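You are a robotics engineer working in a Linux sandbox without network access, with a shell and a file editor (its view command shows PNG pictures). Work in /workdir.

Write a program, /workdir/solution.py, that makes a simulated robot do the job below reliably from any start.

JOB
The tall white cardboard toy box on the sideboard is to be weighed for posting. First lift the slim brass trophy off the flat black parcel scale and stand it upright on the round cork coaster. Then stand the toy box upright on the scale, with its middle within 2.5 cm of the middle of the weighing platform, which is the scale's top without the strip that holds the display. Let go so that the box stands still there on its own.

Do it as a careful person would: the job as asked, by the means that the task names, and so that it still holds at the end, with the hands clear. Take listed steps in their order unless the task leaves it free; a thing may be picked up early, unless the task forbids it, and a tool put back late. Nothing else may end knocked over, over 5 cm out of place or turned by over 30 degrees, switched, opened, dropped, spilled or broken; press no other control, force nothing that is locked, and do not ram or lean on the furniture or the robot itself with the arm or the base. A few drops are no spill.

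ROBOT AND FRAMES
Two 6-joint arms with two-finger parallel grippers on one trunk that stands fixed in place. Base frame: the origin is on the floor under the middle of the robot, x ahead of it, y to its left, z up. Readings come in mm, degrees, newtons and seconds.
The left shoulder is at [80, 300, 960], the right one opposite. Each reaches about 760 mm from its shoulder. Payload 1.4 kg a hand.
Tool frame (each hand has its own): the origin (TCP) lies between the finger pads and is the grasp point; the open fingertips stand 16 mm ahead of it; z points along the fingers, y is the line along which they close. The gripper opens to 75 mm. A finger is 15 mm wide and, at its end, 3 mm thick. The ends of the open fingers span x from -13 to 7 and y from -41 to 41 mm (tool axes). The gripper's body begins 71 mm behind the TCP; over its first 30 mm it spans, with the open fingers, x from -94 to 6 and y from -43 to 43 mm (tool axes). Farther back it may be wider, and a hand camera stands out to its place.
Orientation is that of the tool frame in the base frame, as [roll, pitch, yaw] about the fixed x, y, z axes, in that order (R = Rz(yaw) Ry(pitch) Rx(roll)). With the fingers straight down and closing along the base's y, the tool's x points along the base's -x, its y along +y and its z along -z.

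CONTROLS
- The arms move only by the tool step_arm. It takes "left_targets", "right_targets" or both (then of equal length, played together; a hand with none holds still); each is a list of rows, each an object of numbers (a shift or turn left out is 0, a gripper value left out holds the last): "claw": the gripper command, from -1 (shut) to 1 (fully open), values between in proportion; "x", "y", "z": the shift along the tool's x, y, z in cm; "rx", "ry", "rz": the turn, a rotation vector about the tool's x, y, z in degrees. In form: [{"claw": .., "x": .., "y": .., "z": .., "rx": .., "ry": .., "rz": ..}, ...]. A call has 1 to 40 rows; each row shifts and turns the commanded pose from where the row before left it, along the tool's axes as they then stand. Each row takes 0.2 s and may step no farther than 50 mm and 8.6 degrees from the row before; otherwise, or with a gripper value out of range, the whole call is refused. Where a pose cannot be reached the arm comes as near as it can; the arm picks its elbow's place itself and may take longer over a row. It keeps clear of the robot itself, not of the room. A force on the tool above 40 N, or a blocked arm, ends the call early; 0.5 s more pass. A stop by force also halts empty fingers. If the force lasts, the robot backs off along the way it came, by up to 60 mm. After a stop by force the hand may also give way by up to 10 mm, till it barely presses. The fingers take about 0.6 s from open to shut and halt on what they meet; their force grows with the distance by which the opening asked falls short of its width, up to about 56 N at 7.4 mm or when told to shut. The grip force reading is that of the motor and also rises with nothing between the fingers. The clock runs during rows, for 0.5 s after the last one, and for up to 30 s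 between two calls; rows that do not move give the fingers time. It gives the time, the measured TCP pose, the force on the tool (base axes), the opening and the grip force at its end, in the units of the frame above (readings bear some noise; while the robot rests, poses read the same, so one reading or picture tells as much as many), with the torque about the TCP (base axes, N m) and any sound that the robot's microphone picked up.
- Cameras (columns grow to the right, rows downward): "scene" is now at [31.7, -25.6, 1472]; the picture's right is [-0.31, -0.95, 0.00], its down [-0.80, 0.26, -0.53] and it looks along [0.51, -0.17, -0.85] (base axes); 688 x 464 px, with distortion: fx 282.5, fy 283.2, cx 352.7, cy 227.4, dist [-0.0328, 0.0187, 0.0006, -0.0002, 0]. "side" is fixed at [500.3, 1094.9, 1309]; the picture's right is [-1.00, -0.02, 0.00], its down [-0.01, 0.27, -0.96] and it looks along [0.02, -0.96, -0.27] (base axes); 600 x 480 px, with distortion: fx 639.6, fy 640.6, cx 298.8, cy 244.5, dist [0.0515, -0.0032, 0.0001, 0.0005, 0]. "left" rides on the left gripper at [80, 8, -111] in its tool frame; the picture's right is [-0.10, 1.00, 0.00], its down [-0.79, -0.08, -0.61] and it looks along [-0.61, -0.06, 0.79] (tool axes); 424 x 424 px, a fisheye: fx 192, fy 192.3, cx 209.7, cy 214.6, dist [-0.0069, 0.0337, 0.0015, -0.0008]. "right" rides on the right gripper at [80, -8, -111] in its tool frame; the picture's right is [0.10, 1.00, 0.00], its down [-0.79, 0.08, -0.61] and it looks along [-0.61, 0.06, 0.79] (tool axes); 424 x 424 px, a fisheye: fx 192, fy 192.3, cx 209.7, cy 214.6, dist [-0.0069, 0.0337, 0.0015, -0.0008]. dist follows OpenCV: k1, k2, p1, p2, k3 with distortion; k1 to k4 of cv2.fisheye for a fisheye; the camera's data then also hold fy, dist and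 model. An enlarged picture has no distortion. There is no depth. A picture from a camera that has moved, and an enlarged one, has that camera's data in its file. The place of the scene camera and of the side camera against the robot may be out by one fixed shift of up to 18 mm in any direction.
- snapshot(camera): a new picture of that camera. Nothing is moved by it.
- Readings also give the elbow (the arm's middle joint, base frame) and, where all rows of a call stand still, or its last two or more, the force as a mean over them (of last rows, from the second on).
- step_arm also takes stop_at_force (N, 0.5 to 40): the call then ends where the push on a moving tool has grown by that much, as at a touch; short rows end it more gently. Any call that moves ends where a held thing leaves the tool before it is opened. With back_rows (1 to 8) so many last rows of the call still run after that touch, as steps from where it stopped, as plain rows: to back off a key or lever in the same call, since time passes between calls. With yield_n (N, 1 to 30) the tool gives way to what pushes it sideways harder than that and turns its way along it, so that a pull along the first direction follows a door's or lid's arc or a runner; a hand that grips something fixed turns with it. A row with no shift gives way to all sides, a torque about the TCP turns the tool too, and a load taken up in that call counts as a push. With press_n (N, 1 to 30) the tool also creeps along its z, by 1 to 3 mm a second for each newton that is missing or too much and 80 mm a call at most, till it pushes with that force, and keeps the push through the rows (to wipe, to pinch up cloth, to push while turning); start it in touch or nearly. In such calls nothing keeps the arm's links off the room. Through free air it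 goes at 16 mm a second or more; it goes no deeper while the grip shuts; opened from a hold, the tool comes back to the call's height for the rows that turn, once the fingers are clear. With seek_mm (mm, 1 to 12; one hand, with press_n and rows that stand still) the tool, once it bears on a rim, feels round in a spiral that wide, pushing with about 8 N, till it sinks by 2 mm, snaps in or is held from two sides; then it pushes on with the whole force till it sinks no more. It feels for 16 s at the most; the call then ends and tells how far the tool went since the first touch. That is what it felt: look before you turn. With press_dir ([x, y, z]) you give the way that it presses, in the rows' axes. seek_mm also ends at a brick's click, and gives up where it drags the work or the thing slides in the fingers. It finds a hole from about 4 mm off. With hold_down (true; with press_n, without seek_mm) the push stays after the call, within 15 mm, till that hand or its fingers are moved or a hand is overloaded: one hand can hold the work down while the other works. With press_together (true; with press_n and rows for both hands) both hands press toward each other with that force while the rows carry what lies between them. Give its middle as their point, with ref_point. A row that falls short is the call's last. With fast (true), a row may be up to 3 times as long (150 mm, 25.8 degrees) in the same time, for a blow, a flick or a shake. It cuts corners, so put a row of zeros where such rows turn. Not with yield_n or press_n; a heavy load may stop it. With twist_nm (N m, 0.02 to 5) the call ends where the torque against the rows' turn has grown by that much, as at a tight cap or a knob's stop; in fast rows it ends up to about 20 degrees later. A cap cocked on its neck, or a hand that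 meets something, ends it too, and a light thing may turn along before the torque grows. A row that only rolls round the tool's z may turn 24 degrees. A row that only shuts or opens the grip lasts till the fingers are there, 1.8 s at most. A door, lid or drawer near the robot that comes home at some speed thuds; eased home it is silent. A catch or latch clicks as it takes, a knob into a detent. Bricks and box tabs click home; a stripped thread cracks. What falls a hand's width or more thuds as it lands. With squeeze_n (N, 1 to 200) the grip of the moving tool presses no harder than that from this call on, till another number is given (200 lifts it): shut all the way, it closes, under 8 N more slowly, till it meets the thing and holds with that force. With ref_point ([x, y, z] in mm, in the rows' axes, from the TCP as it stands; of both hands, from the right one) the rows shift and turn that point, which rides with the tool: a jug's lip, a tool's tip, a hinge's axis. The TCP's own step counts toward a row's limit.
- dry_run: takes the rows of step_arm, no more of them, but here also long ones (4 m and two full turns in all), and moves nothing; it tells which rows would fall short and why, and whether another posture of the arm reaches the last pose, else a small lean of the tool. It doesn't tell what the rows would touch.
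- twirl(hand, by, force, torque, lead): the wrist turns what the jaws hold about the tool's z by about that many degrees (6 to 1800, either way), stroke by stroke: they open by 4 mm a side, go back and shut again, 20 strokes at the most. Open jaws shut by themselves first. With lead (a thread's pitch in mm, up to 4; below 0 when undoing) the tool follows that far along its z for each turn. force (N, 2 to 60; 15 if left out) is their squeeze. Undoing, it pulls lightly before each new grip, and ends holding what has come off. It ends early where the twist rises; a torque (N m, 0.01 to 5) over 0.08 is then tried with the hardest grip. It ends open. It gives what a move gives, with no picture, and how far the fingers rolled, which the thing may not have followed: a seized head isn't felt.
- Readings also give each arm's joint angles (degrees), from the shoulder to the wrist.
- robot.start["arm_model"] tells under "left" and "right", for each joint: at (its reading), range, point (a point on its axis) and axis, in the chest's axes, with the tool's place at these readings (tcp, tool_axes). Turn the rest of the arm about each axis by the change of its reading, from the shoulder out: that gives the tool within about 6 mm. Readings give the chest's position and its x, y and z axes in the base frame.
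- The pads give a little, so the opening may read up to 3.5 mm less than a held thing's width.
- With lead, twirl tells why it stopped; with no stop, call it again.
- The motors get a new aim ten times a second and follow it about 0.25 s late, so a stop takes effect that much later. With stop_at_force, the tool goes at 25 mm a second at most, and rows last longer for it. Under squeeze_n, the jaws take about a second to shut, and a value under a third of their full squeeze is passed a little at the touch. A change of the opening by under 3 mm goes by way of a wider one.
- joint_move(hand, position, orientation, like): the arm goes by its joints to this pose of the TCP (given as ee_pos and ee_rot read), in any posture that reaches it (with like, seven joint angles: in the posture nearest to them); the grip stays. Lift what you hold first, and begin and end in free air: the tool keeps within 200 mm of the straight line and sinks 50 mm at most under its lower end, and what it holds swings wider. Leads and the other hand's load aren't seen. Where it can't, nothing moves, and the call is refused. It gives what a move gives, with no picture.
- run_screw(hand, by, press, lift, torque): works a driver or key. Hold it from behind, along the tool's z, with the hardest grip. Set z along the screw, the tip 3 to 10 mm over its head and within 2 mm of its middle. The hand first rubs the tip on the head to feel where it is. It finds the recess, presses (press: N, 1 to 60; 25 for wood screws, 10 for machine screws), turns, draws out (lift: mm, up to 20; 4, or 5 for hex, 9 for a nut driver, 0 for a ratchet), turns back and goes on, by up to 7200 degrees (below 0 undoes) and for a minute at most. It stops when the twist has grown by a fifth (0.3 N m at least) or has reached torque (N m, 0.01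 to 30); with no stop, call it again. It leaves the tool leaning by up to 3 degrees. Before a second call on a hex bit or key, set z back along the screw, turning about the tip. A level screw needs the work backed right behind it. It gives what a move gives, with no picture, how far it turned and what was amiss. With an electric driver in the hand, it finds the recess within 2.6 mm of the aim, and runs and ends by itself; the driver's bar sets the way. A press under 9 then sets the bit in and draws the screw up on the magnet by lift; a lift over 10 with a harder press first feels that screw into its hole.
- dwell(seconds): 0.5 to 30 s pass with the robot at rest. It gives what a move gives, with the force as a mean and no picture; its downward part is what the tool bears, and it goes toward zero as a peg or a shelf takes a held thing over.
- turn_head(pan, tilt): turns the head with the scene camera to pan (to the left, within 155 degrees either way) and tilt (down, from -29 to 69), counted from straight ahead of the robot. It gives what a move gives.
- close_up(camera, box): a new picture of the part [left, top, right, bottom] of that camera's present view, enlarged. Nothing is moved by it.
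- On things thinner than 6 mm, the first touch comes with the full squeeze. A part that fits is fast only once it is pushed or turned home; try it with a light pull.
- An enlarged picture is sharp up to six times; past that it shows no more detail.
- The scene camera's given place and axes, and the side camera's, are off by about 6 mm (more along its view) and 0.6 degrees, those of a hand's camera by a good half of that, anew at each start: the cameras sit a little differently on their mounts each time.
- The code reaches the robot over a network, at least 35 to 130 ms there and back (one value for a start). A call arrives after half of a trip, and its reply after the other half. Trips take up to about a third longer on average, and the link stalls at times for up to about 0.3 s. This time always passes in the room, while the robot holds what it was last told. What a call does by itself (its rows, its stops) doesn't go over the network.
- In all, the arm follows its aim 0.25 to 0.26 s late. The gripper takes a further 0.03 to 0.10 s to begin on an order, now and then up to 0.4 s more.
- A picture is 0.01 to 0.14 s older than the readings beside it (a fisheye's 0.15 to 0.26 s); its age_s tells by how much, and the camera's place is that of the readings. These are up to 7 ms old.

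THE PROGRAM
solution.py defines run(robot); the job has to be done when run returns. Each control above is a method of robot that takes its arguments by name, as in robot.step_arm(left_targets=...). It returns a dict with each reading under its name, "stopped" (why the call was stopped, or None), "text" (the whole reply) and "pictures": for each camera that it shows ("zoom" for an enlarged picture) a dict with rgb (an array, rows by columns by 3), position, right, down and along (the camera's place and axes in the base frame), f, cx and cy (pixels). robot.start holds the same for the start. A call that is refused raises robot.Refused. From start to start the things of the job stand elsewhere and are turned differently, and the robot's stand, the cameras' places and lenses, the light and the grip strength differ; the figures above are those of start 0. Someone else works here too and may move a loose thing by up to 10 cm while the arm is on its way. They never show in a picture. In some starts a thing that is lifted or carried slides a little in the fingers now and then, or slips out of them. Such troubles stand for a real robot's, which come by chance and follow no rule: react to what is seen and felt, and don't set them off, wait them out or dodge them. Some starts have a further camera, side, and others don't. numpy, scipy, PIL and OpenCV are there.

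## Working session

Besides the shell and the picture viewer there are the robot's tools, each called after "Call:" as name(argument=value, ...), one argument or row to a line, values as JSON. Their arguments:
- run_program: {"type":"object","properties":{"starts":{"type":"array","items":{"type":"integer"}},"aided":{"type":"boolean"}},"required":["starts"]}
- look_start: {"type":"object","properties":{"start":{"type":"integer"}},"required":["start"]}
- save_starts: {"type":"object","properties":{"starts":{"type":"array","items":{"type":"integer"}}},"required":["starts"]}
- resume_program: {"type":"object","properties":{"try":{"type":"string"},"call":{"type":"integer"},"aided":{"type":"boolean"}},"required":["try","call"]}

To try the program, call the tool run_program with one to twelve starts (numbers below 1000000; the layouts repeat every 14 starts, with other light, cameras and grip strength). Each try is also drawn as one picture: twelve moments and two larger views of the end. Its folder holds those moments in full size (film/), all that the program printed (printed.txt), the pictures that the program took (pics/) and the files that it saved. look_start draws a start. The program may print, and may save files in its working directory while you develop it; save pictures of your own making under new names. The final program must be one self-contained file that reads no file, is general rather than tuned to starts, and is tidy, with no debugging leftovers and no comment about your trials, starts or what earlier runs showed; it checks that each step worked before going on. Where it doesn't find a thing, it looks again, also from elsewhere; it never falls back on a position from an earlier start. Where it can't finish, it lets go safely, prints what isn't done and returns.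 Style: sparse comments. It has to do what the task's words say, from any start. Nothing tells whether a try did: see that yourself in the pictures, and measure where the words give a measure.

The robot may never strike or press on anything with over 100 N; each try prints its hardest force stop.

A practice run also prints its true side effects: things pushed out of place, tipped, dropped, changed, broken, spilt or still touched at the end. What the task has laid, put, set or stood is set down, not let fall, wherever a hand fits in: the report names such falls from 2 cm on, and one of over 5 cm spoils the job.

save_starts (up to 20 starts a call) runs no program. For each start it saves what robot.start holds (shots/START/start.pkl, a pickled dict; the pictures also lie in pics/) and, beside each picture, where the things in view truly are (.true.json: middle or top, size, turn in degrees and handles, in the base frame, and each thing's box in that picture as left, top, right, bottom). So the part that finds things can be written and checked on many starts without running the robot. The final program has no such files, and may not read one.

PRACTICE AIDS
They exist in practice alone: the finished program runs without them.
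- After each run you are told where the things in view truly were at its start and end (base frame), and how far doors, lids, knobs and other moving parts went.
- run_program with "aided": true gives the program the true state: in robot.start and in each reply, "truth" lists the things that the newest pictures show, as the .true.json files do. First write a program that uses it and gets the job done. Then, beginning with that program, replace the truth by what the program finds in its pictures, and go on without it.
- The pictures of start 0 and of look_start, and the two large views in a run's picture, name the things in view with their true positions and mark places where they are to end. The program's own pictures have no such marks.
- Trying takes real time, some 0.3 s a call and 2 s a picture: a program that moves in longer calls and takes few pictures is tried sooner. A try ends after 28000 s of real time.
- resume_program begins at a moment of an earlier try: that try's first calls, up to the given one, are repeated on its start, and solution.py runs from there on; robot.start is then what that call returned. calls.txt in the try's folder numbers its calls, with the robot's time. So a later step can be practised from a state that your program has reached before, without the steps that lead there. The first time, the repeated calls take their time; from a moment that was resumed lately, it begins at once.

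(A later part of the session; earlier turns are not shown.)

```bash
cd /workdir; ls; ls runs; wc -l dev/src/*.py; cat dev/build.sh; cat dev/src/a_vision.py
```

```text
dev
pics
runs
shots
solution.py
start0
002_start0
003_start0
005_start0
006_start0
  413 dev/src/a_vision.py
   20 dev/src/b_body.py
  133 dev/src/c_arm.py
  103 dev/src/d_eyes.py
  211 dev/src/e_job.py
  880 total
cd /workdir
if [ "$1" = final ]; then cat dev/src/*.py | grep -v '^ *trace(' > solution.py; else cat dev/src/*.py dev/rec.py > solution.py; fi
python3 -c "compile(open('solution.py').read(),'s','exec')"; wc -l solution.py
"""Stand the trophy on the coaster, then the toy box on the parcel scale.

Things are found by fitting their outlines to pictures. The head camera tells where they stand
relative to each other, the hand camera where a thing is relative to the fingers.
Units are mm and degrees. A pose is a 4x4 matrix; a thing's origin is the middle of its foot.
"""
import itertools

import cv2
import numpy as np
from scipy.spatial.transform import Rotation

UP = np.array([0.0, 0.0, 1.0])


# ---------------------------------------------------------------- geometry

def unit(v):
    return v / np.maximum(np.linalg.norm(v, axis=-1, keepdims=True), 1e-9)


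def turn(rotvec):
    return Rotation.from_rotvec(rotvec, degrees=True).as_matrix()


def rotvec(matrix):
    return Rotation.from_matrix(matrix).as_rotvec(degrees=True)


def pose(position, rotation=np.eye(3)):
    m = np.eye(4)
    m[:3, :3], m[:3, 3] = rotation, position
    return m


def apply(m, points):
    return points @ m[:3, :3].T + m[:3, 3]


def nudge(m, delta, pivot=(0.0, 0.0, 0.0)):
    """Shift a pose by delta[:3] and turn it by delta[3:] (base axes) about a point of its own."""
    rotation = turn(delta[3:]) @ m[:3, :3]
    return pose(apply(m, np.asarray(pivot)) + delta[:3] - rotation @ pivot, rotation)


def difference(a, b):
    return np.r_[a[:3, 3] - b[:3, 3], rotvec(a[:3, :3] @ b[:3, :3].T)]


def wrap(degrees):
    return (degrees + 180) % 360 - 180


def heading(v):
    return np.degrees(np.arctan2(v[1], v[0]))


def angle(a, b):
    return np.degrees(np.arccos(np.clip(unit(a) @ unit(b), -1, 1)))


def swing(a, b):
    """The shortest turn that takes direction a to direction b."""
    return turn(unit(np.cross(a, b)) * angle(a, b))


def span(half, step):
    count = int(half // step)
    return np.arange(-count, count + 1) * float(step)


def grid(*axes):
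    return np.stack(np.meshgrid(*axes, indexing='ij'), -1).reshape(-1, len(axes))


# ---------------------------------------------------------------- shapes

def line(a, b, step=6.0):
    a, b = np.array(a, float), np.array(b, float)
    count = max(int(np.linalg.norm(b - a) / step), 1)
    t = (np.arange(count)[:, None] + 0.5) / count
    return np.c_[a + t * (b - a), np.tile(unit(b - a), (count, 1))]


def arc(centre, radius, start=0.0, end=360.0, step=6.0):
    count = max(int(np.radians(end - start) * radius / step), 1)
    a = np.radians(start + (end - start) * (np.arange(count) + 0.5) / count)
    c, s = np.cos(a), np.sin(a)
    return np.c_[centre + radius * np.c_[c, s, 0 * a], -s, c, 0 * a]


def loop(corners, step=6.0):
    return np.vstack([line(a, b, step) for a, b in zip(corners, corners[1:] + corners[:1])])


class Shape:
    """edges(eye) gives rows of point and tangent; inner and outer are probes for the colour cue."""
    round, plain = False, 0.8

    def outline(self, eye):
        edges = self.edges(eye)
        rays = unit(eye - edges[:, :3])
        steps = np.r_[2:30:1.5, 30:220:5]
        hidden = self.solid(edges[:, None, :3] + steps[:, None] * rays[:, None]).any(1)
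        return edges[~hidden]

    def solid(self, points):
        return np.zeros(points.shape[:-1], bool)


class Coaster(Shape):
    name, cue, round = 'coaster', 'warm', True
    radius, height, half = 49.8, 6.0, (50.0, 50.0)
    middle = np.array([0.0, 0.0, height])
    seat = middle
    inner = np.vstack([arc(middle, 20, step=15), arc(middle, 40, step=15)])[:, :3]
    outer = arc(middle, 63, step=15)[:, :3]

    def edges(self, eye):
        facing = heading(eye)
        return np.vstack([arc(self.middle, self.radius, facing + 90, facing + 270, 4),
                          arc(np.zeros(3), self.radius, facing - 80, facing + 80, 4)])


class Scale(Shape):
    """The display strip lies toward -x; seat is the middle of the platform without it."""
    name, cue = 'scale', 'light'
    height, half = 18.0, (110.0, 85.0)
    middle = np.array([0.0, 0.0, height])
    seat = np.array([18.0, 0.0, height])
    inner = grid([-92.0, -76.0], [-26.0, -13.0, 0.0, 13.0, 26.0], [height])
    outer = np.vstack([grid([-104.0, -62.0], [-36.0, -18.0, 0.0, 18.0, 36.0], [height]),
                       grid([-92.0, -76.0], [-39.0, 39.0], [height])])

    def edges(self, eye):
        x, y, r, z = 109.0, 84.0, 20.0, self.height
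        parts = [loop([(-96, -30, z), (-72, -30, z), (-72, 30, z), (-96, 30, z)], 3)]
        for s in (1, -1):
            parts += [line((s * x, r - y, z), (s * x, y - r, z)), line((r - x, s * y, z), (x - r, s * y, z))]
        for k, (sx, sy) in enumerate([(1, 1), (-1, 1), (-1, -1), (1, -1)]):
            parts.append(arc(np.array([sx * (x - r), sy * (y - r), z]), r, 90 * k, 90 * k + 90))
        return np.vstack(parts)


class Trophy(Shape):
    name, cue, round = 'trophy', 'warm', True
    height, half = 194.0, (30.0, 30.0)
    hold, pitches, squeeze, widths = np.array([3.0, 0.0, 156.0]), (20.0, 12.0), 40.0, (35.0, 46.0)
    middle = np.array([0.0, 0.0, 110.0])
    levels = np.array([0, 30, 33, 50.5, 80, 95, 109, 148, 157, 173, 188.5, 194])
    radii = np.array([30, 30, 21, 6.5, 5.5, 12, 5, 5, 16, 21, 12, 0])
    inner = np.vstack([grid([0.0], [0.0], np.arange(40.0, 190, 10)), grid([0.0], [-11.0, 11.0], [36.0, 166.0, 178.0])])
    outer = np.vstack([grid([0.0], [-20.0, 20.0], np.arange(80.0, 135, 10)), grid([0.0], [-31.0, 31.0], [160.0, 175.0, 190.0])])

    def solid(self, points):
        radius = np.interp(points[..., 2], self.levels, self.radii, left=0, right=0)
        return np.hypot(points[..., 0], points[..., 1]) < radius - 0.3

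    def edges(self, eye):
        facing, distance = np.arctan2(eye[1], eye[0]), np.hypot(eye[0], eye[1])
        parts, limits = [], []
        for z0, z1, r0, r1 in zip(self.levels, self.levels[1:], self.radii, self.radii[1:]):
            cosine = (r0 + (r1 - r0) / (z1 - z0) * (eye[2] - z0)) / distance
            limits.append(np.arccos(np.clip(cosine, -1, 1)))
            if abs(cosine) < 1:
                for a in (facing + limits[-1], facing - limits[-1]):
                    c, s = np.cos(a), np.sin(a)
                    parts.append(line((r0 * c, r0 * s, z0), (r1 * c, r1 * s, z1), 4))
        for z, r, below, above in zip(self.levels, self.radii, [0.0] + limits, limits):
            if r > 10:
                low, high = np.degrees(sorted([below, above]))
                low = 0.0 if z < 40 else low
                if high - low > 5:
                    middle = np.degrees(facing)
                    parts += [arc(z * UP, r, middle + low, middle + high, 4), arc(z * UP, r, middle - high, middle - low, 4)]
        return np.vstack(parts)


class Box(Shape):
    """The long side runs along x; the hang tab stands on the +y face."""
    name, cue, plain = 'toy box', 'light', 0.25
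    length, width, height, tab = 142.0, 52.0, 220.0, 26.0
    half = (length / 2, width / 2)
    hold, pitches, squeeze, widths = np.array([-23.0, 0.0, 170.0]), (15.0, 8.0), 12.0, (45.0, 58.0)
    middle = np.array([0.0, 0.0, height / 2])
    inner = grid([-55.0, 0.0, 55.0], [-15.0, 15.0], [15.0, 40.0])
    outer = np.vstack([grid([-85.0, 85.0], [-30.0, 0.0, 30.0], [0.0]), grid([-60.0, -20.0, 20.0, 60.0], [-42.0, 42.0], [0.0])])

    def solid(self, points):
        half = np.array([self.length, self.width, self.height]) / 2
        return (np.abs(points - self.middle) < half - 0.05).all(-1)

    def edges(self, eye):
        x, y, z = self.length / 2, self.width / 2, self.height
        corners = [(x, y), (-x, y), (-x, -y), (x, -y)]
        parts = [loop([c + (level,) for c in corners], 5) for level in (0, z)]
        parts += [line(c + (0,), c + (z,), 7) for c in corners]
        tab = [(10 - x, y, z), (10 - x, y, z + self.tab), (x - 10, y, z + self.tab), (x - 10, y, z)]
        return np.vstack(parts + [line(a, b, 7) for a, b in zip(tab, tab[1:])])


COASTER, SCALE, TROPHY, BOX = Coaster(), Scale(), Trophy(), Box()


# ---------------------------------------------------------------- pictures

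def sample(image, uv):
    flat = uv.reshape(-1, 2).astype(np.float32)
    padded = np.pad(flat, ((0, -len(flat) % 512), (0, 0))).reshape(-1, 512, 2)
    values = cv2.remap(image, padded, None, cv2.INTER_LINEAR)
    return values.reshape(-1, *image.shape[2:])[:len(flat)].reshape(uv.shape[:-1] + image.shape[2:])


def blur(image, sigma):
    return cv2.GaussianBlur(image, (0, 0), sigma)


def camera_pose(picture):
    axes = Rotation.from_matrix([picture['right'], picture['down'], picture['along']]).as_matrix()
    return pose(picture['position'], axes.T)


class View:
    """One picture with its camera. hides(eye, rays) tells which rays end on the robot."""

    def __init__(self, picture, hides=None, camera=None):
        camera = camera_pose(picture) if camera is None else camera
        self.eye, self.axes = camera[:3, 3], camera[:3, :3].T
        self.focal = np.array([picture['f'], picture.get('fy', picture['f'])])
        self.centre = np.array([picture['cx'], picture['cy']])
        self.fisheye = picture.get('model') == 'fisheye'
        self.dist = np.r_[picture.get('dist', []), np.zeros(5)][:5]
        self.rgb = np.asarray(picture['rgb'], np.float32)[..., :3]
        self.size = np.array(self.rgb.shape[1::-1])
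        self.log = np.log(blur(self.rgb, 0.7) + 14)
        self.free = self.free_pixels(hides)
        self.maps = {}

    def project(self, points):
        d = (points - self.eye) @ self.axes.T
        k = self.dist
        if self.fisheye:
            r = np.maximum(np.hypot(d[..., 0], d[..., 1]), 1e-6)
            t = np.minimum(np.arctan2(r, d[..., 2]), 1.6)
            q = t * t
            xy = d[..., :2] * (t * (1 + q * (k[0] + q * (k[1] + q * (k[2] + q * k[3])))) / r)[..., None]
        else:
            xy = d[..., :2] / np.maximum(d[..., 2:], 1.0)
            q = np.minimum((xy ** 2).sum(-1, keepdims=True), 3.0)
            xy = xy * (1 + q * (k[0] + q * (k[1] + q * k[4]))) + 2 * xy * (xy @ k[[3, 2]])[..., None] + q * k[[3, 2]]
        return self.centre + self.focal * xy

    def rays(self, uv):
        camera = np.array([[self.focal[0], 0, self.centre[0]], [0, self.focal[1], self.centre[1]], [0, 0, 1]])
        uv = np.asarray(uv, float).reshape(-1, 1, 2)
        xy = cv2.fisheye.undistortPoints(uv, camera, self.dist[:4]) if self.fisheye else cv2.undistortPoints(uv, camera, self.dist)
        return unit(np.c_[xy[:, 0], np.ones(len(xy))]) @ self.axes

    def free_pixels(self, hides, cell=6):
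        columns, rows = -(-self.size // cell)
        uv = grid(np.arange(rows), np.arange(columns))[:, ::-1] * cell + (cell - 1) / 2
        free = np.ones(len(uv), bool)
        if self.fisheye:
            free &= np.linalg.norm(uv - self.centre, axis=1) < 1.17 * self.focal[0]
        if hides:
            free[free] = ~hides(self.eye, self.rays(uv[free]))
        free = cv2.resize(free.reshape(rows, columns).astype(np.float32), None, fx=cell, fy=cell)
        free = free[:self.size[1], :self.size[0]].copy()
        free[:3], free[-3:], free[:, :3], free[:, -3:] = 0, 0, 0, 0
        return free

    def pixels_per_mm(self, point):
        return self.focal[0] / np.linalg.norm(point - self.eye)

    def normals(self, points, tangents):
        uv = self.project(points)
        along = unit(self.project(points + 0.5 * tangents) - uv)
        return uv, np.stack([-along[..., 1], along[..., 0]], -1)

    def edge_map(self):
        """Edge directions as doubled angles, weak and strong edges counting nearly alike."""
        if 'edges' not in self.maps:
            sharp = self.log - blur(self.log, 3.0)
            gx, gy = (cv2.Sobel(sharp, cv2.CV_32F, *d, scale=1 / 8) for d in ((1, 0), (0, 1)))
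            xx, yy, xy = (blur(product.mean(2), 0.8) for product in (gx * gx, gy * gy, gx * gy))
            self.maps['edges'] = np.dstack([xx - yy, 2 * xy]) * (self.free / (xx + yy + 0.008 ** 2))[..., None]
        return self.maps['edges']

    def cue_map(self, cue):
        if cue not in self.maps:
            r, g, b = cv2.split(blur(self.rgb, 1.0))
            if cue == 'warm':
                amount = np.clip(((r - b) / (r + b + 12) - 0.08) / 0.12, 0, 1)
                self.maps[cue] = amount * np.clip((g - b) / np.maximum(r - b, 1) / 0.12 - 1.5, 0, 1)
            else:
                self.maps[cue] = np.log(np.minimum(r, g) + 14)
        return self.maps[cue]

    def contrast(self, shape, rotation, positions):
        """How much more of the shape's cue lies inside it than around it, for each position."""
        means = []
        for probes in (shape.inner, shape.outer):
            uv = self.project(positions[:, None] + probes @ rotation.T)
            free = sample(self.free, uv)
            means.append((sample(self.cue_map(shape.cue), uv) * free).sum(1) / np.maximum(free.sum(1), 1e-3))
            means.append(free.sum(1))
        return np.clip(means[0] - means[2], -0.8, 0.8) * (np.minimum(means[1], means[3]) > 1.5)


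# ---------------------------------------------------------------- finding things

def face(shape, m, eye):
    """A round thing's pose, turned about its axis so that its x points at the eye."""
    if not shape.round:
        return m
    return m @ pose(np.zeros(3), turn(heading(apply(np.linalg.inv(m), eye)) * UP))


def agreement(edge_map, uv, normals):
    """1 where a clear picture edge has that normal, -1 where one runs across it."""
    nx, ny = normals.T
    return (sample(edge_map, uv) * np.c_[nx * nx - ny * ny, 2 * nx * ny]).sum(-1)


def distinct(shape, poses, apart, count):
    kept = []
    for m in poses:
        gaps = [difference(m, other) for other in kept]
        if all(np.linalg.norm(g[:3]) > apart or (not shape.round and abs(g[5]) > 20) for g in gaps):
            kept.append(m)
            if len(kept) == count:
                break
    return kept


def search(view, shape, guesses, shifts, step, count=4):
    """The best few distinct poses among all guesses moved by all shifts."""
    scale = view.pixels_per_mm(apply(guesses[0], shape.middle))
    softness = max(0.4 * step * scale, 0.6)
    edge_map = blur(view.edge_map(), softness) * np.hypot(1, softness / 2.5)
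    tiles = np.unique(np.round(shifts / 160), axis=0, return_inverse=True)[1].ravel()
    found = []
    for guess, tile in itertools.product(guesses, range(tiles.max() + 1)):
        positions = guess[:3, 3] + shifts[tiles == tile]
        m = face(shape, pose(positions.mean(0), guess[:3, :3]), view.eye)
        rotation = m[:3, :3]
        edges = shape.outline(apply(np.linalg.inv(m), view.eye))[::2]
        points = edges[:, :3] @ rotation.T
        normals = view.normals(points + m[:3, 3], edges[:, 3:] @ rotation.T)[1]
        score = agreement(edge_map, view.project(positions[:, None] + points), normals).mean(1)
        score += 0.4 * np.minimum(view.contrast(shape, rotation, positions), shape.plain)
        found += [(score[k], pose(positions[k], rotation)) for k in np.argsort(-score)[:12]]
    return distinct(shape, [m for _, m in sorted(found, key=lambda f: -f[0])], 2.5 * step, count)


def match_edges(view, uv, normals, reach):
    """The offset along each normal of the likeliest picture edge, and how clear that edge is."""
    offsets = np.arange(-reach - 3, reach + 4.0)
    along = normals[:, ::-1] * [1, -1]
    places = uv[:, None, None] + offsets[:, None, None] * normals[:, None, None] + span(2, 1)[:, None] * along[:, None, None]
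    profile = sample(view.log, places).mean(2)
    slope = (profile[:, 2:] - profile[:, :-2]) / 2
    slope = slope[:, 1:-1] - 0.6 * np.median(slope, axis=1, keepdims=True)
    strength = np.sqrt((slope ** 2).mean(2))
    left, middle, right = strength[:, :-2], strength[:, 1:-1], strength[:, 2:]
    peak = (middle >= left) & (middle >= right)
    offsets = offsets[3:-3]
    merit = peak * np.sqrt(middle) * np.exp(-0.5 * (offsets / reach) ** 2)
    rows, k = np.arange(len(uv)), merit.argmax(1)
    a, b, c = left[rows, k], middle[rows, k], right[rows, k]
    fine = np.clip(0.5 * (c - a) / np.maximum(2 * b - a - c, 1e-6), -0.5, 0.5)
    found = offsets[k] + fine
    clear = np.clip(agreement(view.edge_map(), uv + found[:, None] * normals, normals) * 1.4 - 0.3, 0, 1)
    return found, peak[rows, k] * clear


class Sighting:
    """A fitted pose. support is the share of the unhidden outline that lies on picture edges."""

    def __init__(self, m, support, seen, contrast):
        self.pose, self.support, self.seen, self.contrast = m, support, seen, contrast

    def merit(self):
        return self.support * np.sqrt(self.seen) + 0.3 * self.contrast


def refine(view, shape, start, sigma, reach, prior=None):
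    """Fit the outline to the picture's edges; sigma (shift, turn) bounds the change from the prior."""
    prior = start if prior is None else prior
    sigma = np.maximum(np.asarray(sigma, float), 1e-3)
    centre = pose(shape.middle)
    delta = difference(start @ centre, prior @ centre)
    reach = max(reach * view.pixels_per_mm(apply(start, shape.middle)), 3)
    for radius in np.round(np.r_[np.geomspace(reach, 2, 7), 2]):
        m = nudge(prior, delta, shape.middle)
        edges = shape.outline(apply(np.linalg.inv(m), view.eye))
        uv, normals = view.normals(apply(m, edges[:, :3]), edges[:, 3:] @ m[:3, :3].T)
        free = sample(view.free, uv) > 0.9
        if free.sum() < 12:
            return Sighting(m, 0.0, 0.0, 0.0)
        points, uv, normals = edges[free, :3], uv[free], normals[free]
        offsets, clear = match_edges(view, uv, normals, radius)
        moved = [view.project(apply(nudge(prior, delta + 0.1 * e, shape.middle), points)) for e in np.eye(6)]
        jacobian = np.stack([((other - uv) * normals).sum(1) / 0.1 for other in moved], 1)
        change, errors = np.zeros(6), offsets
        for softness in (0.8, 0.5, 0.35):
            weighted = jacobian.T * clear / (1 + (errors / (softness * radius)) ** 2) ** 2 * 0.2
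            change = np.linalg.solve(weighted @ jacobian + np.diag(sigma ** -2), weighted @ offsets - delta / sigma ** 2)
            errors = offsets - jacobian @ change
        delta = delta + change
    m = nudge(prior, delta, shape.middle)
    contrast = view.contrast(shape, face(shape, m, view.eye)[:3, :3], m[None, :3, 3])[0]
    return Sighting(m, np.mean(clear * np.exp(-0.5 * errors ** 2)), free.mean(), min(contrast, shape.plain))
```

```bash
cd /workdir; cat dev/src/b_body.py dev/src/c_arm.py dev/src/d_eyes.py
```

```text
# ---------------------------------------------------------------- the robot's own body

def hand_solid(q, width, margin):
    """Which points (tool frame) lie in the fingers, the gripper's body or the wrist."""
    x, y, z = q[..., 0], np.abs(q[..., 1]), q[..., 2]
    back = 16 - z
    finger = ((back > -margin) & (back < 87) & (x < 7 + margin) & (x > np.maximum(-13 - 1.2 * back, -94) - margin)
              & (y > width / 2 - margin) & (y < width / 2 + 3 + 0.4 * back + margin))
    body = (z < margin - 69) & (z > -105 - margin) & (x > -94 - margin) & (x < 8 + margin) & (y < 70 + margin)
    wrist = (z < -100) & (z > -270) & (x > -120 - margin) & (x < margin - 10) & (y < 38 + margin)
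    return finger | body | wrist


def near_link(eye, rays, a, b, radius):
    """Which rays pass within radius of the link from a to b."""
    points = np.linspace(a, b, 12) - eye
    depth = rays @ points.T
    return ((depth > 0) & ((points ** 2).sum(1) - depth ** 2 < radius ** 2)).any(1)


class Trouble(Exception):
    """A step did not work; the attempt is given up."""


def tool(azimuth, pitch):
    """The tool's axes with the fingers pointing along azimuth, pitch below level, closing level."""
    return turn(azimuth * UP) @ turn([0.0, 90.0 + pitch, 0.0])


def backed(m, distance):
    """The pose moved back, level, against the way the fingers point."""
    return pose(m[:3, 3] - distance * unit(m[:3, 2] * [1, 1, 0]), m[:3, :3])


def raised(m, height):
    return pose(m[:3, 3] + height * UP, m[:3, :3])


def between(a, b, step, turn_step=8.0):
    d = difference(b, a)
    count = int(np.ceil(max(np.linalg.norm(d[:3]) / step, np.linalg.norm(d[3:]) / turn_step, 1)))
    return [nudge(a, d * k / count) for k in range(1, count + 1)]


def rows_through(poses):
    rows = []
    for a, b in zip(poses, poses[1:]):
        d = np.linalg.inv(a) @ b
        rows.append(dict(zip(('x', 'y', 'z', 'rx', 'ry', 'rz'), np.r_[d[:3, 3] / 10, rotvec(d[:3, :3])].tolist())))
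    return rows


class Arm:
    """One arm, steered in the head camera's frame.

    offset and skew take the reading to the true hand; bias is how far the command must lead the reading.
    """

    def __init__(self, robot, side):
        self.robot, self.side = robot, side
        start = robot.start
        self.shoulder = np.array(start['chest position']) + start['arm_model'][side]['point'][0]
        self.take(start)
        self.mount = np.linalg.inv(self.reading) @ camera_pose(start['pictures'][side])
        self.command = self.reading
        self.bias, self.offset, self.skew = np.zeros(6), np.zeros(3), np.eye(3)
        self.outward = np.sign(self.shoulder[1])
        self.load = self.grip = None

    def take(self, reply):
        axes = Rotation.from_euler('xyz', reply[self.side + '_ee_rot'], degrees=True).as_matrix()
        self.reading = pose(reply[self.side + '_ee_pos'], axes)
        self.width = reply[self.side + '_width']
        self.elbow = np.array(reply[self.side + '_elbow'])

    @property
    def hand(self):
        return pose(self.reading[:3, 3] + self.offset, self.reading[:3, :3] @ self.skew)

    def correct(self, hand):
        self.offset = hand[:3, 3] - self.reading[:3, 3]
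        self.skew = self.reading[:3, :3].T @ hand[:3, :3]

    def order(self, target):
        """The command under which the hand should come to rest at target."""
        return nudge(pose(target[:3, 3] - self.offset, target[:3, :3] @ self.skew.T), self.bias)

    def radial(self, point):
        return heading(point - self.shoulder)

    def tucked(self, azimuth):
        """A pose drawn in toward the shoulder, clear of the furniture."""
        return pose(self.shoulder * [1, 1, 0] + turn(azimuth * UP) @ [285.0, 0.0, 1000.0], tool(azimuth, 25.0))

    def play(self, rows, **options):
        for k in range(0, len(rows), 40):
            reply = self.robot.step_arm(**{self.side + '_targets': rows[k:k + 40]}, **options)
            self.take(reply)
            if reply['stopped']:
                self.command, self.bias = self.reading, np.zeros(6)
                raise Trouble(f'the {self.side} arm was stopped: {reply["stopped"]}')

    def send(self, commands, step):
        path = [self.command]
        for command in commands:
            path += between(path[-1], command, step, min(8.0, step / 3))
        self.command = path[-1]
        self.play(rows_through(path) + [{'x': 0.0}])

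    def move(self, *targets, step=30.0):
        self.send([self.order(t) for t in targets], step)

    def reach(self, target, step=20.0, within=2.5, tries=4):
        """Move to target and take up what the soft joints leave over."""
        for _ in range(tries):
            self.move(target, step=step)
            miss = difference(target, self.hand)
            if np.linalg.norm(miss[:3]) < within and np.linalg.norm(miss[3:]) < within / 2:
                break
            self.bias = self.bias + 0.8 * miss
            if np.linalg.norm(self.bias[:3]) > 80:
                self.bias = self.bias - 0.8 * miss
                raise Trouble(f'the {self.side} hand does not get where it is sent')
        return np.linalg.norm(miss[:3])

    def can_follow(self, targets):
        path = [self.command] + [self.order(t) for t in targets]
        return 'fall short' not in self.robot.dry_run(**{self.side + '_targets': rows_through(path)})['text']

    def jaws(self, width, **options):
        self.play([{'claw': float(np.clip(width / 37.5 - 1, -1, 1))}, {'x': 0.0}, {'x': 0.0}], **options)

    def hides_nearby(self, eye, rays):
        local = np.linalg.inv(self.hand)
        points = apply(local, eye) + np.arange(56.0, 170, 4)[:, None] * (rays @ local[:3, :3].T)[:, None]
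        return hand_solid(points, self.width, 1.5).any(1)

    def hides_from_afar(self, eye, rays):
        hand = self.hand
        wrist = apply(hand, np.array([-44.0, 0.0, -240.0]))
        hidden = near_link(eye, rays, self.shoulder, self.elbow, 60) | near_link(eye, rays, self.elbow, wrist, 55)
        near = near_link(eye, rays, hand[:3, 3], wrist, 130) & ~hidden
        local = np.linalg.inv(hand)
        depths = np.linalg.norm(hand[:3, 3] - eye) + np.arange(-330.0, 60, 7)
        points = apply(local, eye) + depths[:, None] * (rays[near] @ local[:3, :3].T)[:, None]
        hidden[near] = hand_solid(points, self.width, 5.0).any(1)
        return hidden

    def view(self):
        picture = self.robot.snapshot(camera=self.side)['pictures'][self.side]
        return View(picture, self.hides_nearby, self.hand @ self.mount)


# ---------------------------------------------------------------- the head camera

AREA = grid(np.arange(360.0, 830, 7), span(490, 7), [0.0])
GAZES = [(-8, 47), (-25, 42), (12, 42), (-8, 58)]
GOOD_SUPPORT = 0.4


def upright(m):
    return pose(m[:3, 3], swing(m[:3, 2], UP) @ m[:3, :3])


def stands_on(point, base, m):
    local = apply(np.linalg.inv(m), point)[:2]
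    return np.linalg.norm(local) < base.radius if base.round else (np.abs(local) < base.half).all()


class Head:
    """Keeps where each thing stands, in the head camera's frame."""

    def __init__(self, robot, arms):
        self.robot, self.arms = robot, arms
        self.places = {}
        self.level = self.wide = None

    def hides(self, eye, rays):
        return np.any([arm.hides_from_afar(eye, rays) for arm in self.arms], axis=0)

    def gaze(self, pan, tilt):
        self.robot.turn_head(pan=pan, tilt=tilt)
        self.robot.dwell(seconds=0.5)
        self.wide = View(self.robot.snapshot(camera='scene')['pictures']['scene'])

    def close_up(self, points):
        uv = self.wide.project(points)
        low = np.clip(uv.min(0), 0, self.wide.size - 60)
        high = np.clip(uv.max(0), low + 60, self.wide.size)
        reply = self.robot.close_up(camera='scene', box=[int(v) for v in (*low, *high)])
        return View(reply['pictures']['zoom'], self.hides)

    def zoom(self, shape, m):
        return self.close_up(apply(m, grid(*[(-h - 35, h + 35) for h in shape.half], (-10, shape.height + 35))))

    def confirm(self, shape, guess):
        """The standing thing's pose, if a close-up shows it near the guess."""
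        view = self.zoom(shape, guess)
        starts = search(view, shape, [guess], grid(span(15, 3), span(15, 3), [0.0]), 3, count=2)
        sigma = [25, 25, 25 if self.level is None else 8, 0.7, 0.7, 10]
        best = max((refine(view, shape, m, sigma, 5, face(shape, guess, view.eye)) for m in starts), key=Sighting.merit)
        trace('confirm', shape, view, best)
        return best.pose if best.support > GOOD_SUPPORT and best.seen > 0.35 and best.contrast > 0.15 else None

    def candidates(self, shape):
        levels = np.arange(700.0, 1000, 45) if self.level is None else [self.level + 9 * (shape in (TROPHY, BOX))]
        yaws = [0.0] if shape.round else np.arange(-90.0, 90, 12) if shape is BOX else np.arange(-180.0, 180, 9)
        view = self.close_up(np.vstack([AREA + np.mean(levels) * UP, [AREA[:, 0].max(), 0.0, np.mean(levels) + 250]]))
        starts = search(view, shape, [pose(z * UP, turn(yaw * UP)) for z in levels for yaw in yaws], AREA, 7, count=12)
        if shape is BOX:
            starts += [m @ pose(np.zeros(3), turn(180 * UP)) for m in starts]
        sigma = [25, 25, 40 if self.level is None else 8, 0.1, 0.1, 10]
        fits = sorted((refine(view, shape, m, sigma, 10) for m in starts), key=Sighting.merit, reverse=True)
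        trace('candidates', shape, view, *fits[:4])
        return distinct(shape, [fit.pose for fit in fits], 15, 3)

    def find(self, shape):
        """Look for a standing thing where it was last seen, then all over the sideboard."""
        m = self.confirm(shape, self.places[shape]) if shape in self.places else None
        if m is None:
            found = (self.confirm(shape, guess) for guess in self.candidates(shape))
            m = next((m for m in found if m is not None), None)
        if m is None:
            return False
        if self.level is None:
            self.level = m[2, 3]
        self.places[shape] = self.grounded(shape, m)
        return True

    def grounded(self, shape, m):
        """The pose slid along the line of sight onto whatever the thing stands on."""
        height = self.level
        if shape in (TROPHY, BOX):
            height += sum(base.height for base in (COASTER, SCALE)
                          if base in self.places and stands_on(m[:3, 3], base, self.places[base]))
        sight = apply(m, shape.middle) - self.wide.eye
        return upright(pose(m[:3, 3] + sight * (height - m[2, 3]) / sight[2], m[:3, :3]))

    def survey(self, needed, wanted=()):
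        """Find all needed things in one gaze, turning the head if one of them doesn't show."""
        missing = list(needed)
        for gaze in ([None] if self.wide else []) + GAZES:
            if gaze:
                self.gaze(*gaze)
            things = [s for s in (COASTER, SCALE, TROPHY, BOX) if s in needed or s in wanted]
            missing = [s for s in things if not ((self.level is not None or s is COASTER) and self.find(s))]
            if not set(missing) & set(needed):
                for shape in missing:
                    self.places.pop(shape, None)
                return
        raise Trouble('cannot see the ' + ' or the '.join(s.name for s in missing if s in needed) + ' standing')

    def seat(self, base):
        return apply(self.places[base], base.seat)
```

```bash
cd /workdir; cat dev/src/e_job.py; cat dev/rec.py; cat dev/util.py
```

```text
# ---------------------------------------------------------------- the job

STANDOFFS = (130.0, 85.0)
CARRY_CLEARANCE = 18.0
HAND_POINTS = np.array([(0, s * y, z) for s in (1, -1) for y, z in ((41, 16), (52, -30), (66, -65), (66, -100), (35, -150), (35, -200))], float)


def footprint_gap(shape, m, points):
    local = apply(np.linalg.inv(m), points)[:, :2]
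    if shape.round:
        return np.linalg.norm(local, axis=1).min() - shape.half[0]
    return np.linalg.norm(np.maximum(np.abs(local) - shape.half, 0), axis=1).min()


class Plan:
    """Which arm takes a thing, and from which side (azimuth) and at which pitch."""

    def __init__(self, arm, shape, place, azimuth, pitch):
        self.arm, self.shape, self.place, self.azimuth = arm, shape, place, azimuth
        self.grasp = pose(place[:3, 3] + turn(azimuth * UP) @ shape.hold, tool(azimuth, pitch))
        self.standoff = backed(self.grasp, STANDOFFS[0])
        self.gate = arm.tucked(arm.radial(self.standoff[:3, 3]))

    def placed(self, seat):
        """The thing's pose on seat, turned so that the hand comes straight from the shoulder."""
        return pose(seat, turn(wrap(self.arm.radial(seat) - self.azimuth) * UP) @ self.place[:3, :3])

    def release(self, seat):
        return self.placed(seat) @ np.linalg.inv(self.place) @ self.grasp


class Job:
    def __init__(self, robot):
        self.robot = robot
        self.arms = [Arm(robot, 'right'), Arm(robot, 'left')]
        self.head = Head(robot, self.arms)

    def get_ready(self):
        for arm in self.arms:
            drawn_back = arm.hand.copy()
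            drawn_back[:3, 3] = [min(drawn_back[0, 3], 290.0), drawn_back[1, 3], drawn_back[2, 3] + 15]
            arm.move(drawn_back, arm.tucked(8 * arm.outward))

    def plan(self, shape, base):
        place, seat = self.head.places[shape], self.head.seat(base)
        others = [(s, m) for s, m in self.head.places.items() if s in (TROPHY, BOX) and s is not shape]
        options = []
        for arm, pitch in itertools.product(self.arms, shape.pitches):
            radial = arm.radial(place[:3, 3])
            azimuths = radial + span(40, 5) if shape.round else heading(place[:3, 0]) + np.array([0.0, 180.0])
            for azimuth in azimuths:
                plan = Plan(arm, shape, place, wrap(azimuth), pitch)
                slant = abs(wrap(azimuth - radial))
                stops = [plan.gate, plan.standoff, plan.grasp, plan.release(seat), backed(plan.release(seat), STANDOFFS[0])]
                swept = np.vstack([apply(m, HAND_POINTS) for a, b in zip(stops, stops[1:]) for m in between(a, b, 20)])
                gap = min([footprint_gap(s, m, swept) for s, m in others] + [45.0])
                stretch = max(np.linalg.norm((p - arm.shoulder)[:2]) for p in (place[:3, 3], seat))
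                if gap > 8 and slant < 80:
                    cost = stretch + 1.5 * slant - 6 * gap + 10 * (shape.pitches[0] - pitch)
                    options.append((cost, plan, stops))
        for _, plan, stops in sorted(options, key=lambda o: o[0])[:25]:
            if plan.arm.can_follow(stops[:3] + [raised(m, 50) for m in stops[2:4]] + stops[3:]):
                return plan
        raise Trouble(f'no hand can take the {shape.name} to the {base.name}')

    def sight(self, arm, shape, expected, slack):
        """Where the hand camera sees the thing, within slack (mm) of where it is expected."""
        view = arm.view()
        forward = unit(arm.hand[:3, 2] * [1, 1, 0])
        axes = np.array([forward, np.cross(UP, forward), UP])
        step = 5 if slack > 20 else 3
        guesses = [nudge(expected, np.r_[0, 0, 0, roll * forward], shape.middle) for roll in span(slack / 5, 3)]
        starts = search(view, shape, guesses, grid(span(slack, 2 * step), span(slack, step), span(slack, step)) @ axes, step)
        sigma = [slack / 2] * 3 + [max(slack / 10, 1.5)] * 3
        prior = face(shape, expected, view.eye)
        best = max((refine(view, shape, m, sigma, 1.2 * step, prior) for m in starts), key=Sighting.merit)
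        trace('sight', shape, view, best)
        if best.support < GOOD_SUPPORT or best.seen < 0.2:
            raise Trouble(f'the {shape.name} is not where the {arm.side} hand expects it')
        if shape.round:
            return pose(best.pose[:3, 3], swing(expected[:3, 2], best.pose[:3, 2]) @ expected[:3, :3])
        return best.pose

    def align(self, plan, slack):
        """Correct the hand's pose by what its camera shows of the standing thing."""
        arm = plan.arm
        seen = self.sight(arm, plan.shape, plan.place, slack)
        arm.correct(plan.place @ np.linalg.inv(seen) @ arm.hand)

    def pick(self, plan):
        arm, shape = plan.arm, plan.shape
        arm.move(plan.gate, plan.standoff)
        self.align(plan, 45)
        arm.reach(plan.standoff, within=6, tries=2)
        self.align(plan, 15)
        arm.reach(backed(plan.grasp, STANDOFFS[1]))
        self.align(plan, 12)
        arm.reach(backed(plan.grasp, STANDOFFS[1]), within=2)
        arm.reach(backed(plan.grasp, 42), step=12, tries=1)
        self.align(plan, 9)
        arm.reach(plan.grasp, step=12)
        self.align(plan, 9)
        if arm.reach(plan.grasp, step=12) > 8:
            raise Trouble(f'the fingers do not get round the {shape.name}')
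        arm.jaws(0, squeeze_n=shape.squeeze)
        arm.load, arm.grip = shape, np.linalg.inv(arm.hand) @ plan.place
        self.check_hold(arm)

    def check_hold(self, arm):
        shape = arm.load
        if not shape.widths[0] < arm.width < shape.widths[1]:
            arm.load = None
            raise Trouble(f'the {shape.name} is not between the fingers')
        arm.grip = np.linalg.inv(arm.hand) @ self.sight(arm, shape, arm.hand @ arm.grip, 12)
        trace('grip', arm)

    def bring(self, arm, target, **options):
        """Bring the held thing to a pose."""
        arm.reach(target @ np.linalg.inv(arm.grip), **options)
        self.check_hold(arm)

    def watch(self, arm):
        """Correct the hand's pose by what the head camera shows of the held thing."""
        shape, expected = arm.load, arm.hand @ arm.grip
        view = self.head.zoom(shape, expected)
        starts = search(view, shape, [expected], grid(span(36, 3), span(36, 3), [0.0]), 3)
        prior = face(shape, expected, view.eye)
        best = max((refine(view, shape, m, [15, 15, 4, 2, 2, 3], 5, prior) for m in starts), key=Sighting.merit)
        trace('watch', shape, view, best)
        if best.support > GOOD_SUPPORT and best.seen > 0.15:
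            seen = pose(best.pose[:3, 3], swing(expected[:3, 2], best.pose[:3, 2]) @ expected[:3, :3]) if shape.round else best.pose
            arm.correct(seen @ np.linalg.inv(arm.grip))

    def carry(self, plan, base):
        arm = plan.arm
        height = self.head.level + SCALE.height + CARRY_CLEARANCE
        at = plan.place
        for z in (plan.place[2, 3] + 10, height):
            at = raised(at, z - at[2, 3])
            self.bring(arm, at, step=8, within=5)
        for _ in range(12):
            self.watch(arm)
            if not self.head.find(base):
                raise Trouble(f'the {base.name} is out of sight')
            goal = plan.placed(self.head.seat(base))
            goal = raised(goal, height - goal[2, 3])
            if np.linalg.norm(difference(goal, at)[:3]) < 4:
                return
            at = between(at, goal, 90, 15)[0]
            self.bring(arm, at, step=12, within=5)
        raise Trouble(f'the {base.name} keeps moving')

    def set_down(self, arm, target, unloaded):
        self.bring(arm, raised(target, 10), step=6, within=3)
        self.watch(arm)
        self.bring(arm, raised(target, 8), step=6, within=3)
        hand = raised(target, -3) @ np.linalg.inv(arm.grip)
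        arm.move(hand, step=4)
        arm.bias = unloaded
        for _ in range(10):
            before = arm.hand[2, 3]
            arm.move(hand, step=4)
            if before - arm.hand[2, 3] < 1.5 and arm.hand[2, 3] - hand[2, 3] > 6:
                return
            hand = raised(hand, -5)
        raise Trouble(f'the {arm.load.name} finds no footing')

    def let_go(self, arm):
        arm.jaws(arm.width + 10)
        arm.jaws(75)
        arm.load = None

    def withdraw(self, arm):
        back = backed(arm.hand, STANDOFFS[0])
        arm.move(back, step=15)
        arm.move(arm.tucked(arm.radial(back[:3, 3])), arm.tucked(8 * arm.outward))

    def transfer(self, shape, base):
        plan = self.plan(shape, base)
        arm = plan.arm
        trace('plan', plan)
        try:
            self.pick(plan)
            unloaded = arm.bias
            self.carry(plan, base)
            self.set_down(arm, plan.placed(self.head.seat(base)), unloaded)
        finally:
            self.let_go(arm)
            self.withdraw(arm)

    def miss(self, shape, base):
        return np.linalg.norm((self.head.places[shape][:3, 3] - self.head.seat(base))[:2])

    def do(self):
        self.get_ready()
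        for _ in range(4):
            self.head.survey([COASTER, SCALE, TROPHY, BOX])
            todo = [(s, b) for s, b in ((TROPHY, COASTER), (BOX, SCALE)) if self.miss(s, b) > 15]
            print('off by', self.miss(TROPHY, COASTER), self.miss(BOX, SCALE))
            if not todo:
                return
            try:
                self.transfer(*todo[0])
            except Trouble as trouble:
                print(trouble)


def run(robot):
    Job(robot).do()


# ---- development recorder
import pickle, time
np.set_printoptions(precision=1, suppress=True, linewidth=200)
LOG = []
TRUTH = {}
_N = {'trophy':'brass trophy','toy box':'toy robot box','scale':'parcel scale','coaster':'coaster'}
def _true(shape):
    t = TRUTH.get(_N[shape.name])
    if t is None: return ''
    return t
def trace(kind, *a):
    if kind in ('confirm', 'candidates', 'sight', 'watch'):
        shape, view, fits = a[0], a[1], a[2:]
        t = _true(shape); s = ''
        for f in fits:
            e = ''
            if t:
                e = 'vs truth %s tilt %.1f/%s yaw %.1f/%s' % (apply(f.pose, t['size'][2] / 2 * UP) - t['centre'], angle(f.pose[:3, 2], UP), t['tilt'], heading(f.pose[:3, 0]), t['yaw'])
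            else: e = 'at %s tilt %.1f yaw %.1f' % (f.pose[:3, 3], angle(f.pose[:3, 2], UP), heading(f.pose[:3, 0]))
            s += ' [%.2f %.2f %.2f %s]' % (f.support, f.seen, f.contrast, e if f is fits[0] else f.pose[:2, 3].round())
        print("  #%d" % len(LOG), kind, shape.name, s)
        if HOOK: HOOK(len(LOG), kind, shape, view, fits)
    elif kind == 'grip':
        arm = a[0]; g = np.linalg.inv(arm.grip)
        print('  grip tcp', g[:3, 3], 'lat %.1f' % apply(arm.grip, g[2, 3] * UP)[1], 'up', np.degrees(np.arcsin(arm.grip[1:3, 2])), 'off', arm.offset, rotvec(arm.skew), 'bias', arm.bias)
    elif kind == 'plan':
        p = a[0]; print('  plan', p.arm.side, p.shape.name, 'az %.0f radial %.0f' % (p.azimuth, p.arm.radial(p.place[:3, 3])), p.grasp[:3, 3], 'pitch %.0f' % (angle(p.grasp[:3, 2], UP) - 90))
    else: print('  ', kind, *a)
HOOK = None
_play = Arm.play
def _traced(self, rows, **o):
    try: _play(self, rows, **o)
    finally:
        r = LOG[-1][2]
        ts = ''.join(' %s%s t%s' % (n[0], [int(v) for v in TRUTH[n]['centre']], TRUTH[n]['tilt']) for n in ('brass trophy', 'toy robot box') if n in TRUTH and self.load is not None and _N[self.load.name] == n)
        print('#%d t%.1f %s n%d hand %s read-cmd %s w %.1f g %.0f F %s%s' % (len(LOG), r['clock'], self.side[0], len(rows), self.hand[:3, 3], difference(self.reading, self.command), self.width, r[self.side + '_grip_force'], r[self.side + '_force'], ts),
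              *[l for l in r['text'].split('\n') if not l.startswith(('left_', 'right_', 'clock', 'head', 'chest', 'right joints', 'left joints'))])
Arm.play = _traced
class _Rec:
    def __init__(self, robot): self.r = robot; self.start = robot.start; self.Refused = robot.Refused
    def __getattr__(self, name):
        def call(**k):
            rep = getattr(self.r, name)(**k)
            keep = dict(rep); keep['pictures'] = {c: {a: b for a, b in p.items() if a != 'rgb'} for c, p in rep.get('pictures', {}).items()}
            LOG.append((name, k, keep))
            for t in rep.get('truth', []):
                if 'centre' in t: TRUTH[t['name']] = t
            if name == 'dry_run': print('  dry', rep['text'][:150])
            return rep
        return call
_run = run
def run(robot):
    t0 = time.process_time()
    try: _run(_Rec(robot))
    finally:
        print('cpu %.0f' % (time.process_time() - t0))
        if type(robot).__name__ != 'Fake':
            st = dict(robot.start); st['pictures'] = {c: {a: b for a, b in p.items() if a != 'rgb'} for c, p in st['pictures'].items()}
            pickle.dump((st, LOG), open('log.pkl', 'wb'))
import sys,pickle,json,glob,cv2,numpy as np,time
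def load(parts='ab'):
    ns={}
    src=''.join(open(f).read() for f in sorted(glob.glob('/workdir/dev/src/*.py')) if f.split('/')[-1][0] in parts)
    exec(compile(src,'sol','exec'),ns); return ns
NAMES={'trophy':'brass trophy','toy box':'toy robot box','scale':'parcel scale','coaster':'coaster'}
def true_pose(S,truth,shape):
    for t in truth:
        if t['name']==NAMES[shape.name] and 'centre' in t:
            yaw=t['yaw']+(90 if shape.name=='scale' else 0)
            c=np.array(t['centre'])-[0,0,t['size'][2]/2]
            if shape.name=='toy box': c[2]-=.6
            return S['pose'](c,S['turn']([0,0,yaw]))
def draw(S,view,items,k=2,g=.6):
    im=cv2.resize((255*(view.rgb[:,:,::-1]/255)**g*(.6+.4*view.free[...,None])).astype(np.uint8),None,fx=k,fy=k,interpolation=cv2.INTER_CUBIC)
    for shape,m,col in items:
        e=shape.outline(S['apply'](np.linalg.inv(m),view.eye))
        for u,v in view.project(S['apply'](m,e[:,:3])):
            cv2.circle(im,(int((u+.5)*k*16-8),int((v+.5)*k*16-8)),14,col,-1,cv2.LINE_AA,4)
    return im
def tile(ims,cols,out):
    H=max(i.shape[0] for i in ims);W=max(i.shape[1] for i in ims)
    o=np.zeros((-(-len(ims)//cols)*H,cols*W,3),np.uint8)
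    for k,im in enumerate(ims):
        r,c=divmod(k,cols); o[r*H:r*H+im.shape[0],c*W:c*W+im.shape[1]]=im
    cv2.imwrite(out,o)
np.set_printoptions(precision=1,suppress=True,linewidth=200)
def load_run(d):
    st,LOG=pickle.load(open(d+'/log.pkl','rb'))
    for c,p in st['pictures'].items(): p['rgb']=cv2.imread(f'{d}/pics/000_{c}.png')[:,:,::-1].copy()
    files=[f for f in sorted(glob.glob(d+'/pics/*.png')) if '/000_' not in f]
    for name,a,rep in LOG:
        for c,p in rep.get('pictures',{}).items():
            f=files.pop(0); assert c in f
            p['rgb']=cv2.imread(f)[:,:,::-1].copy(); p['file']=f
    return st,LOG
```

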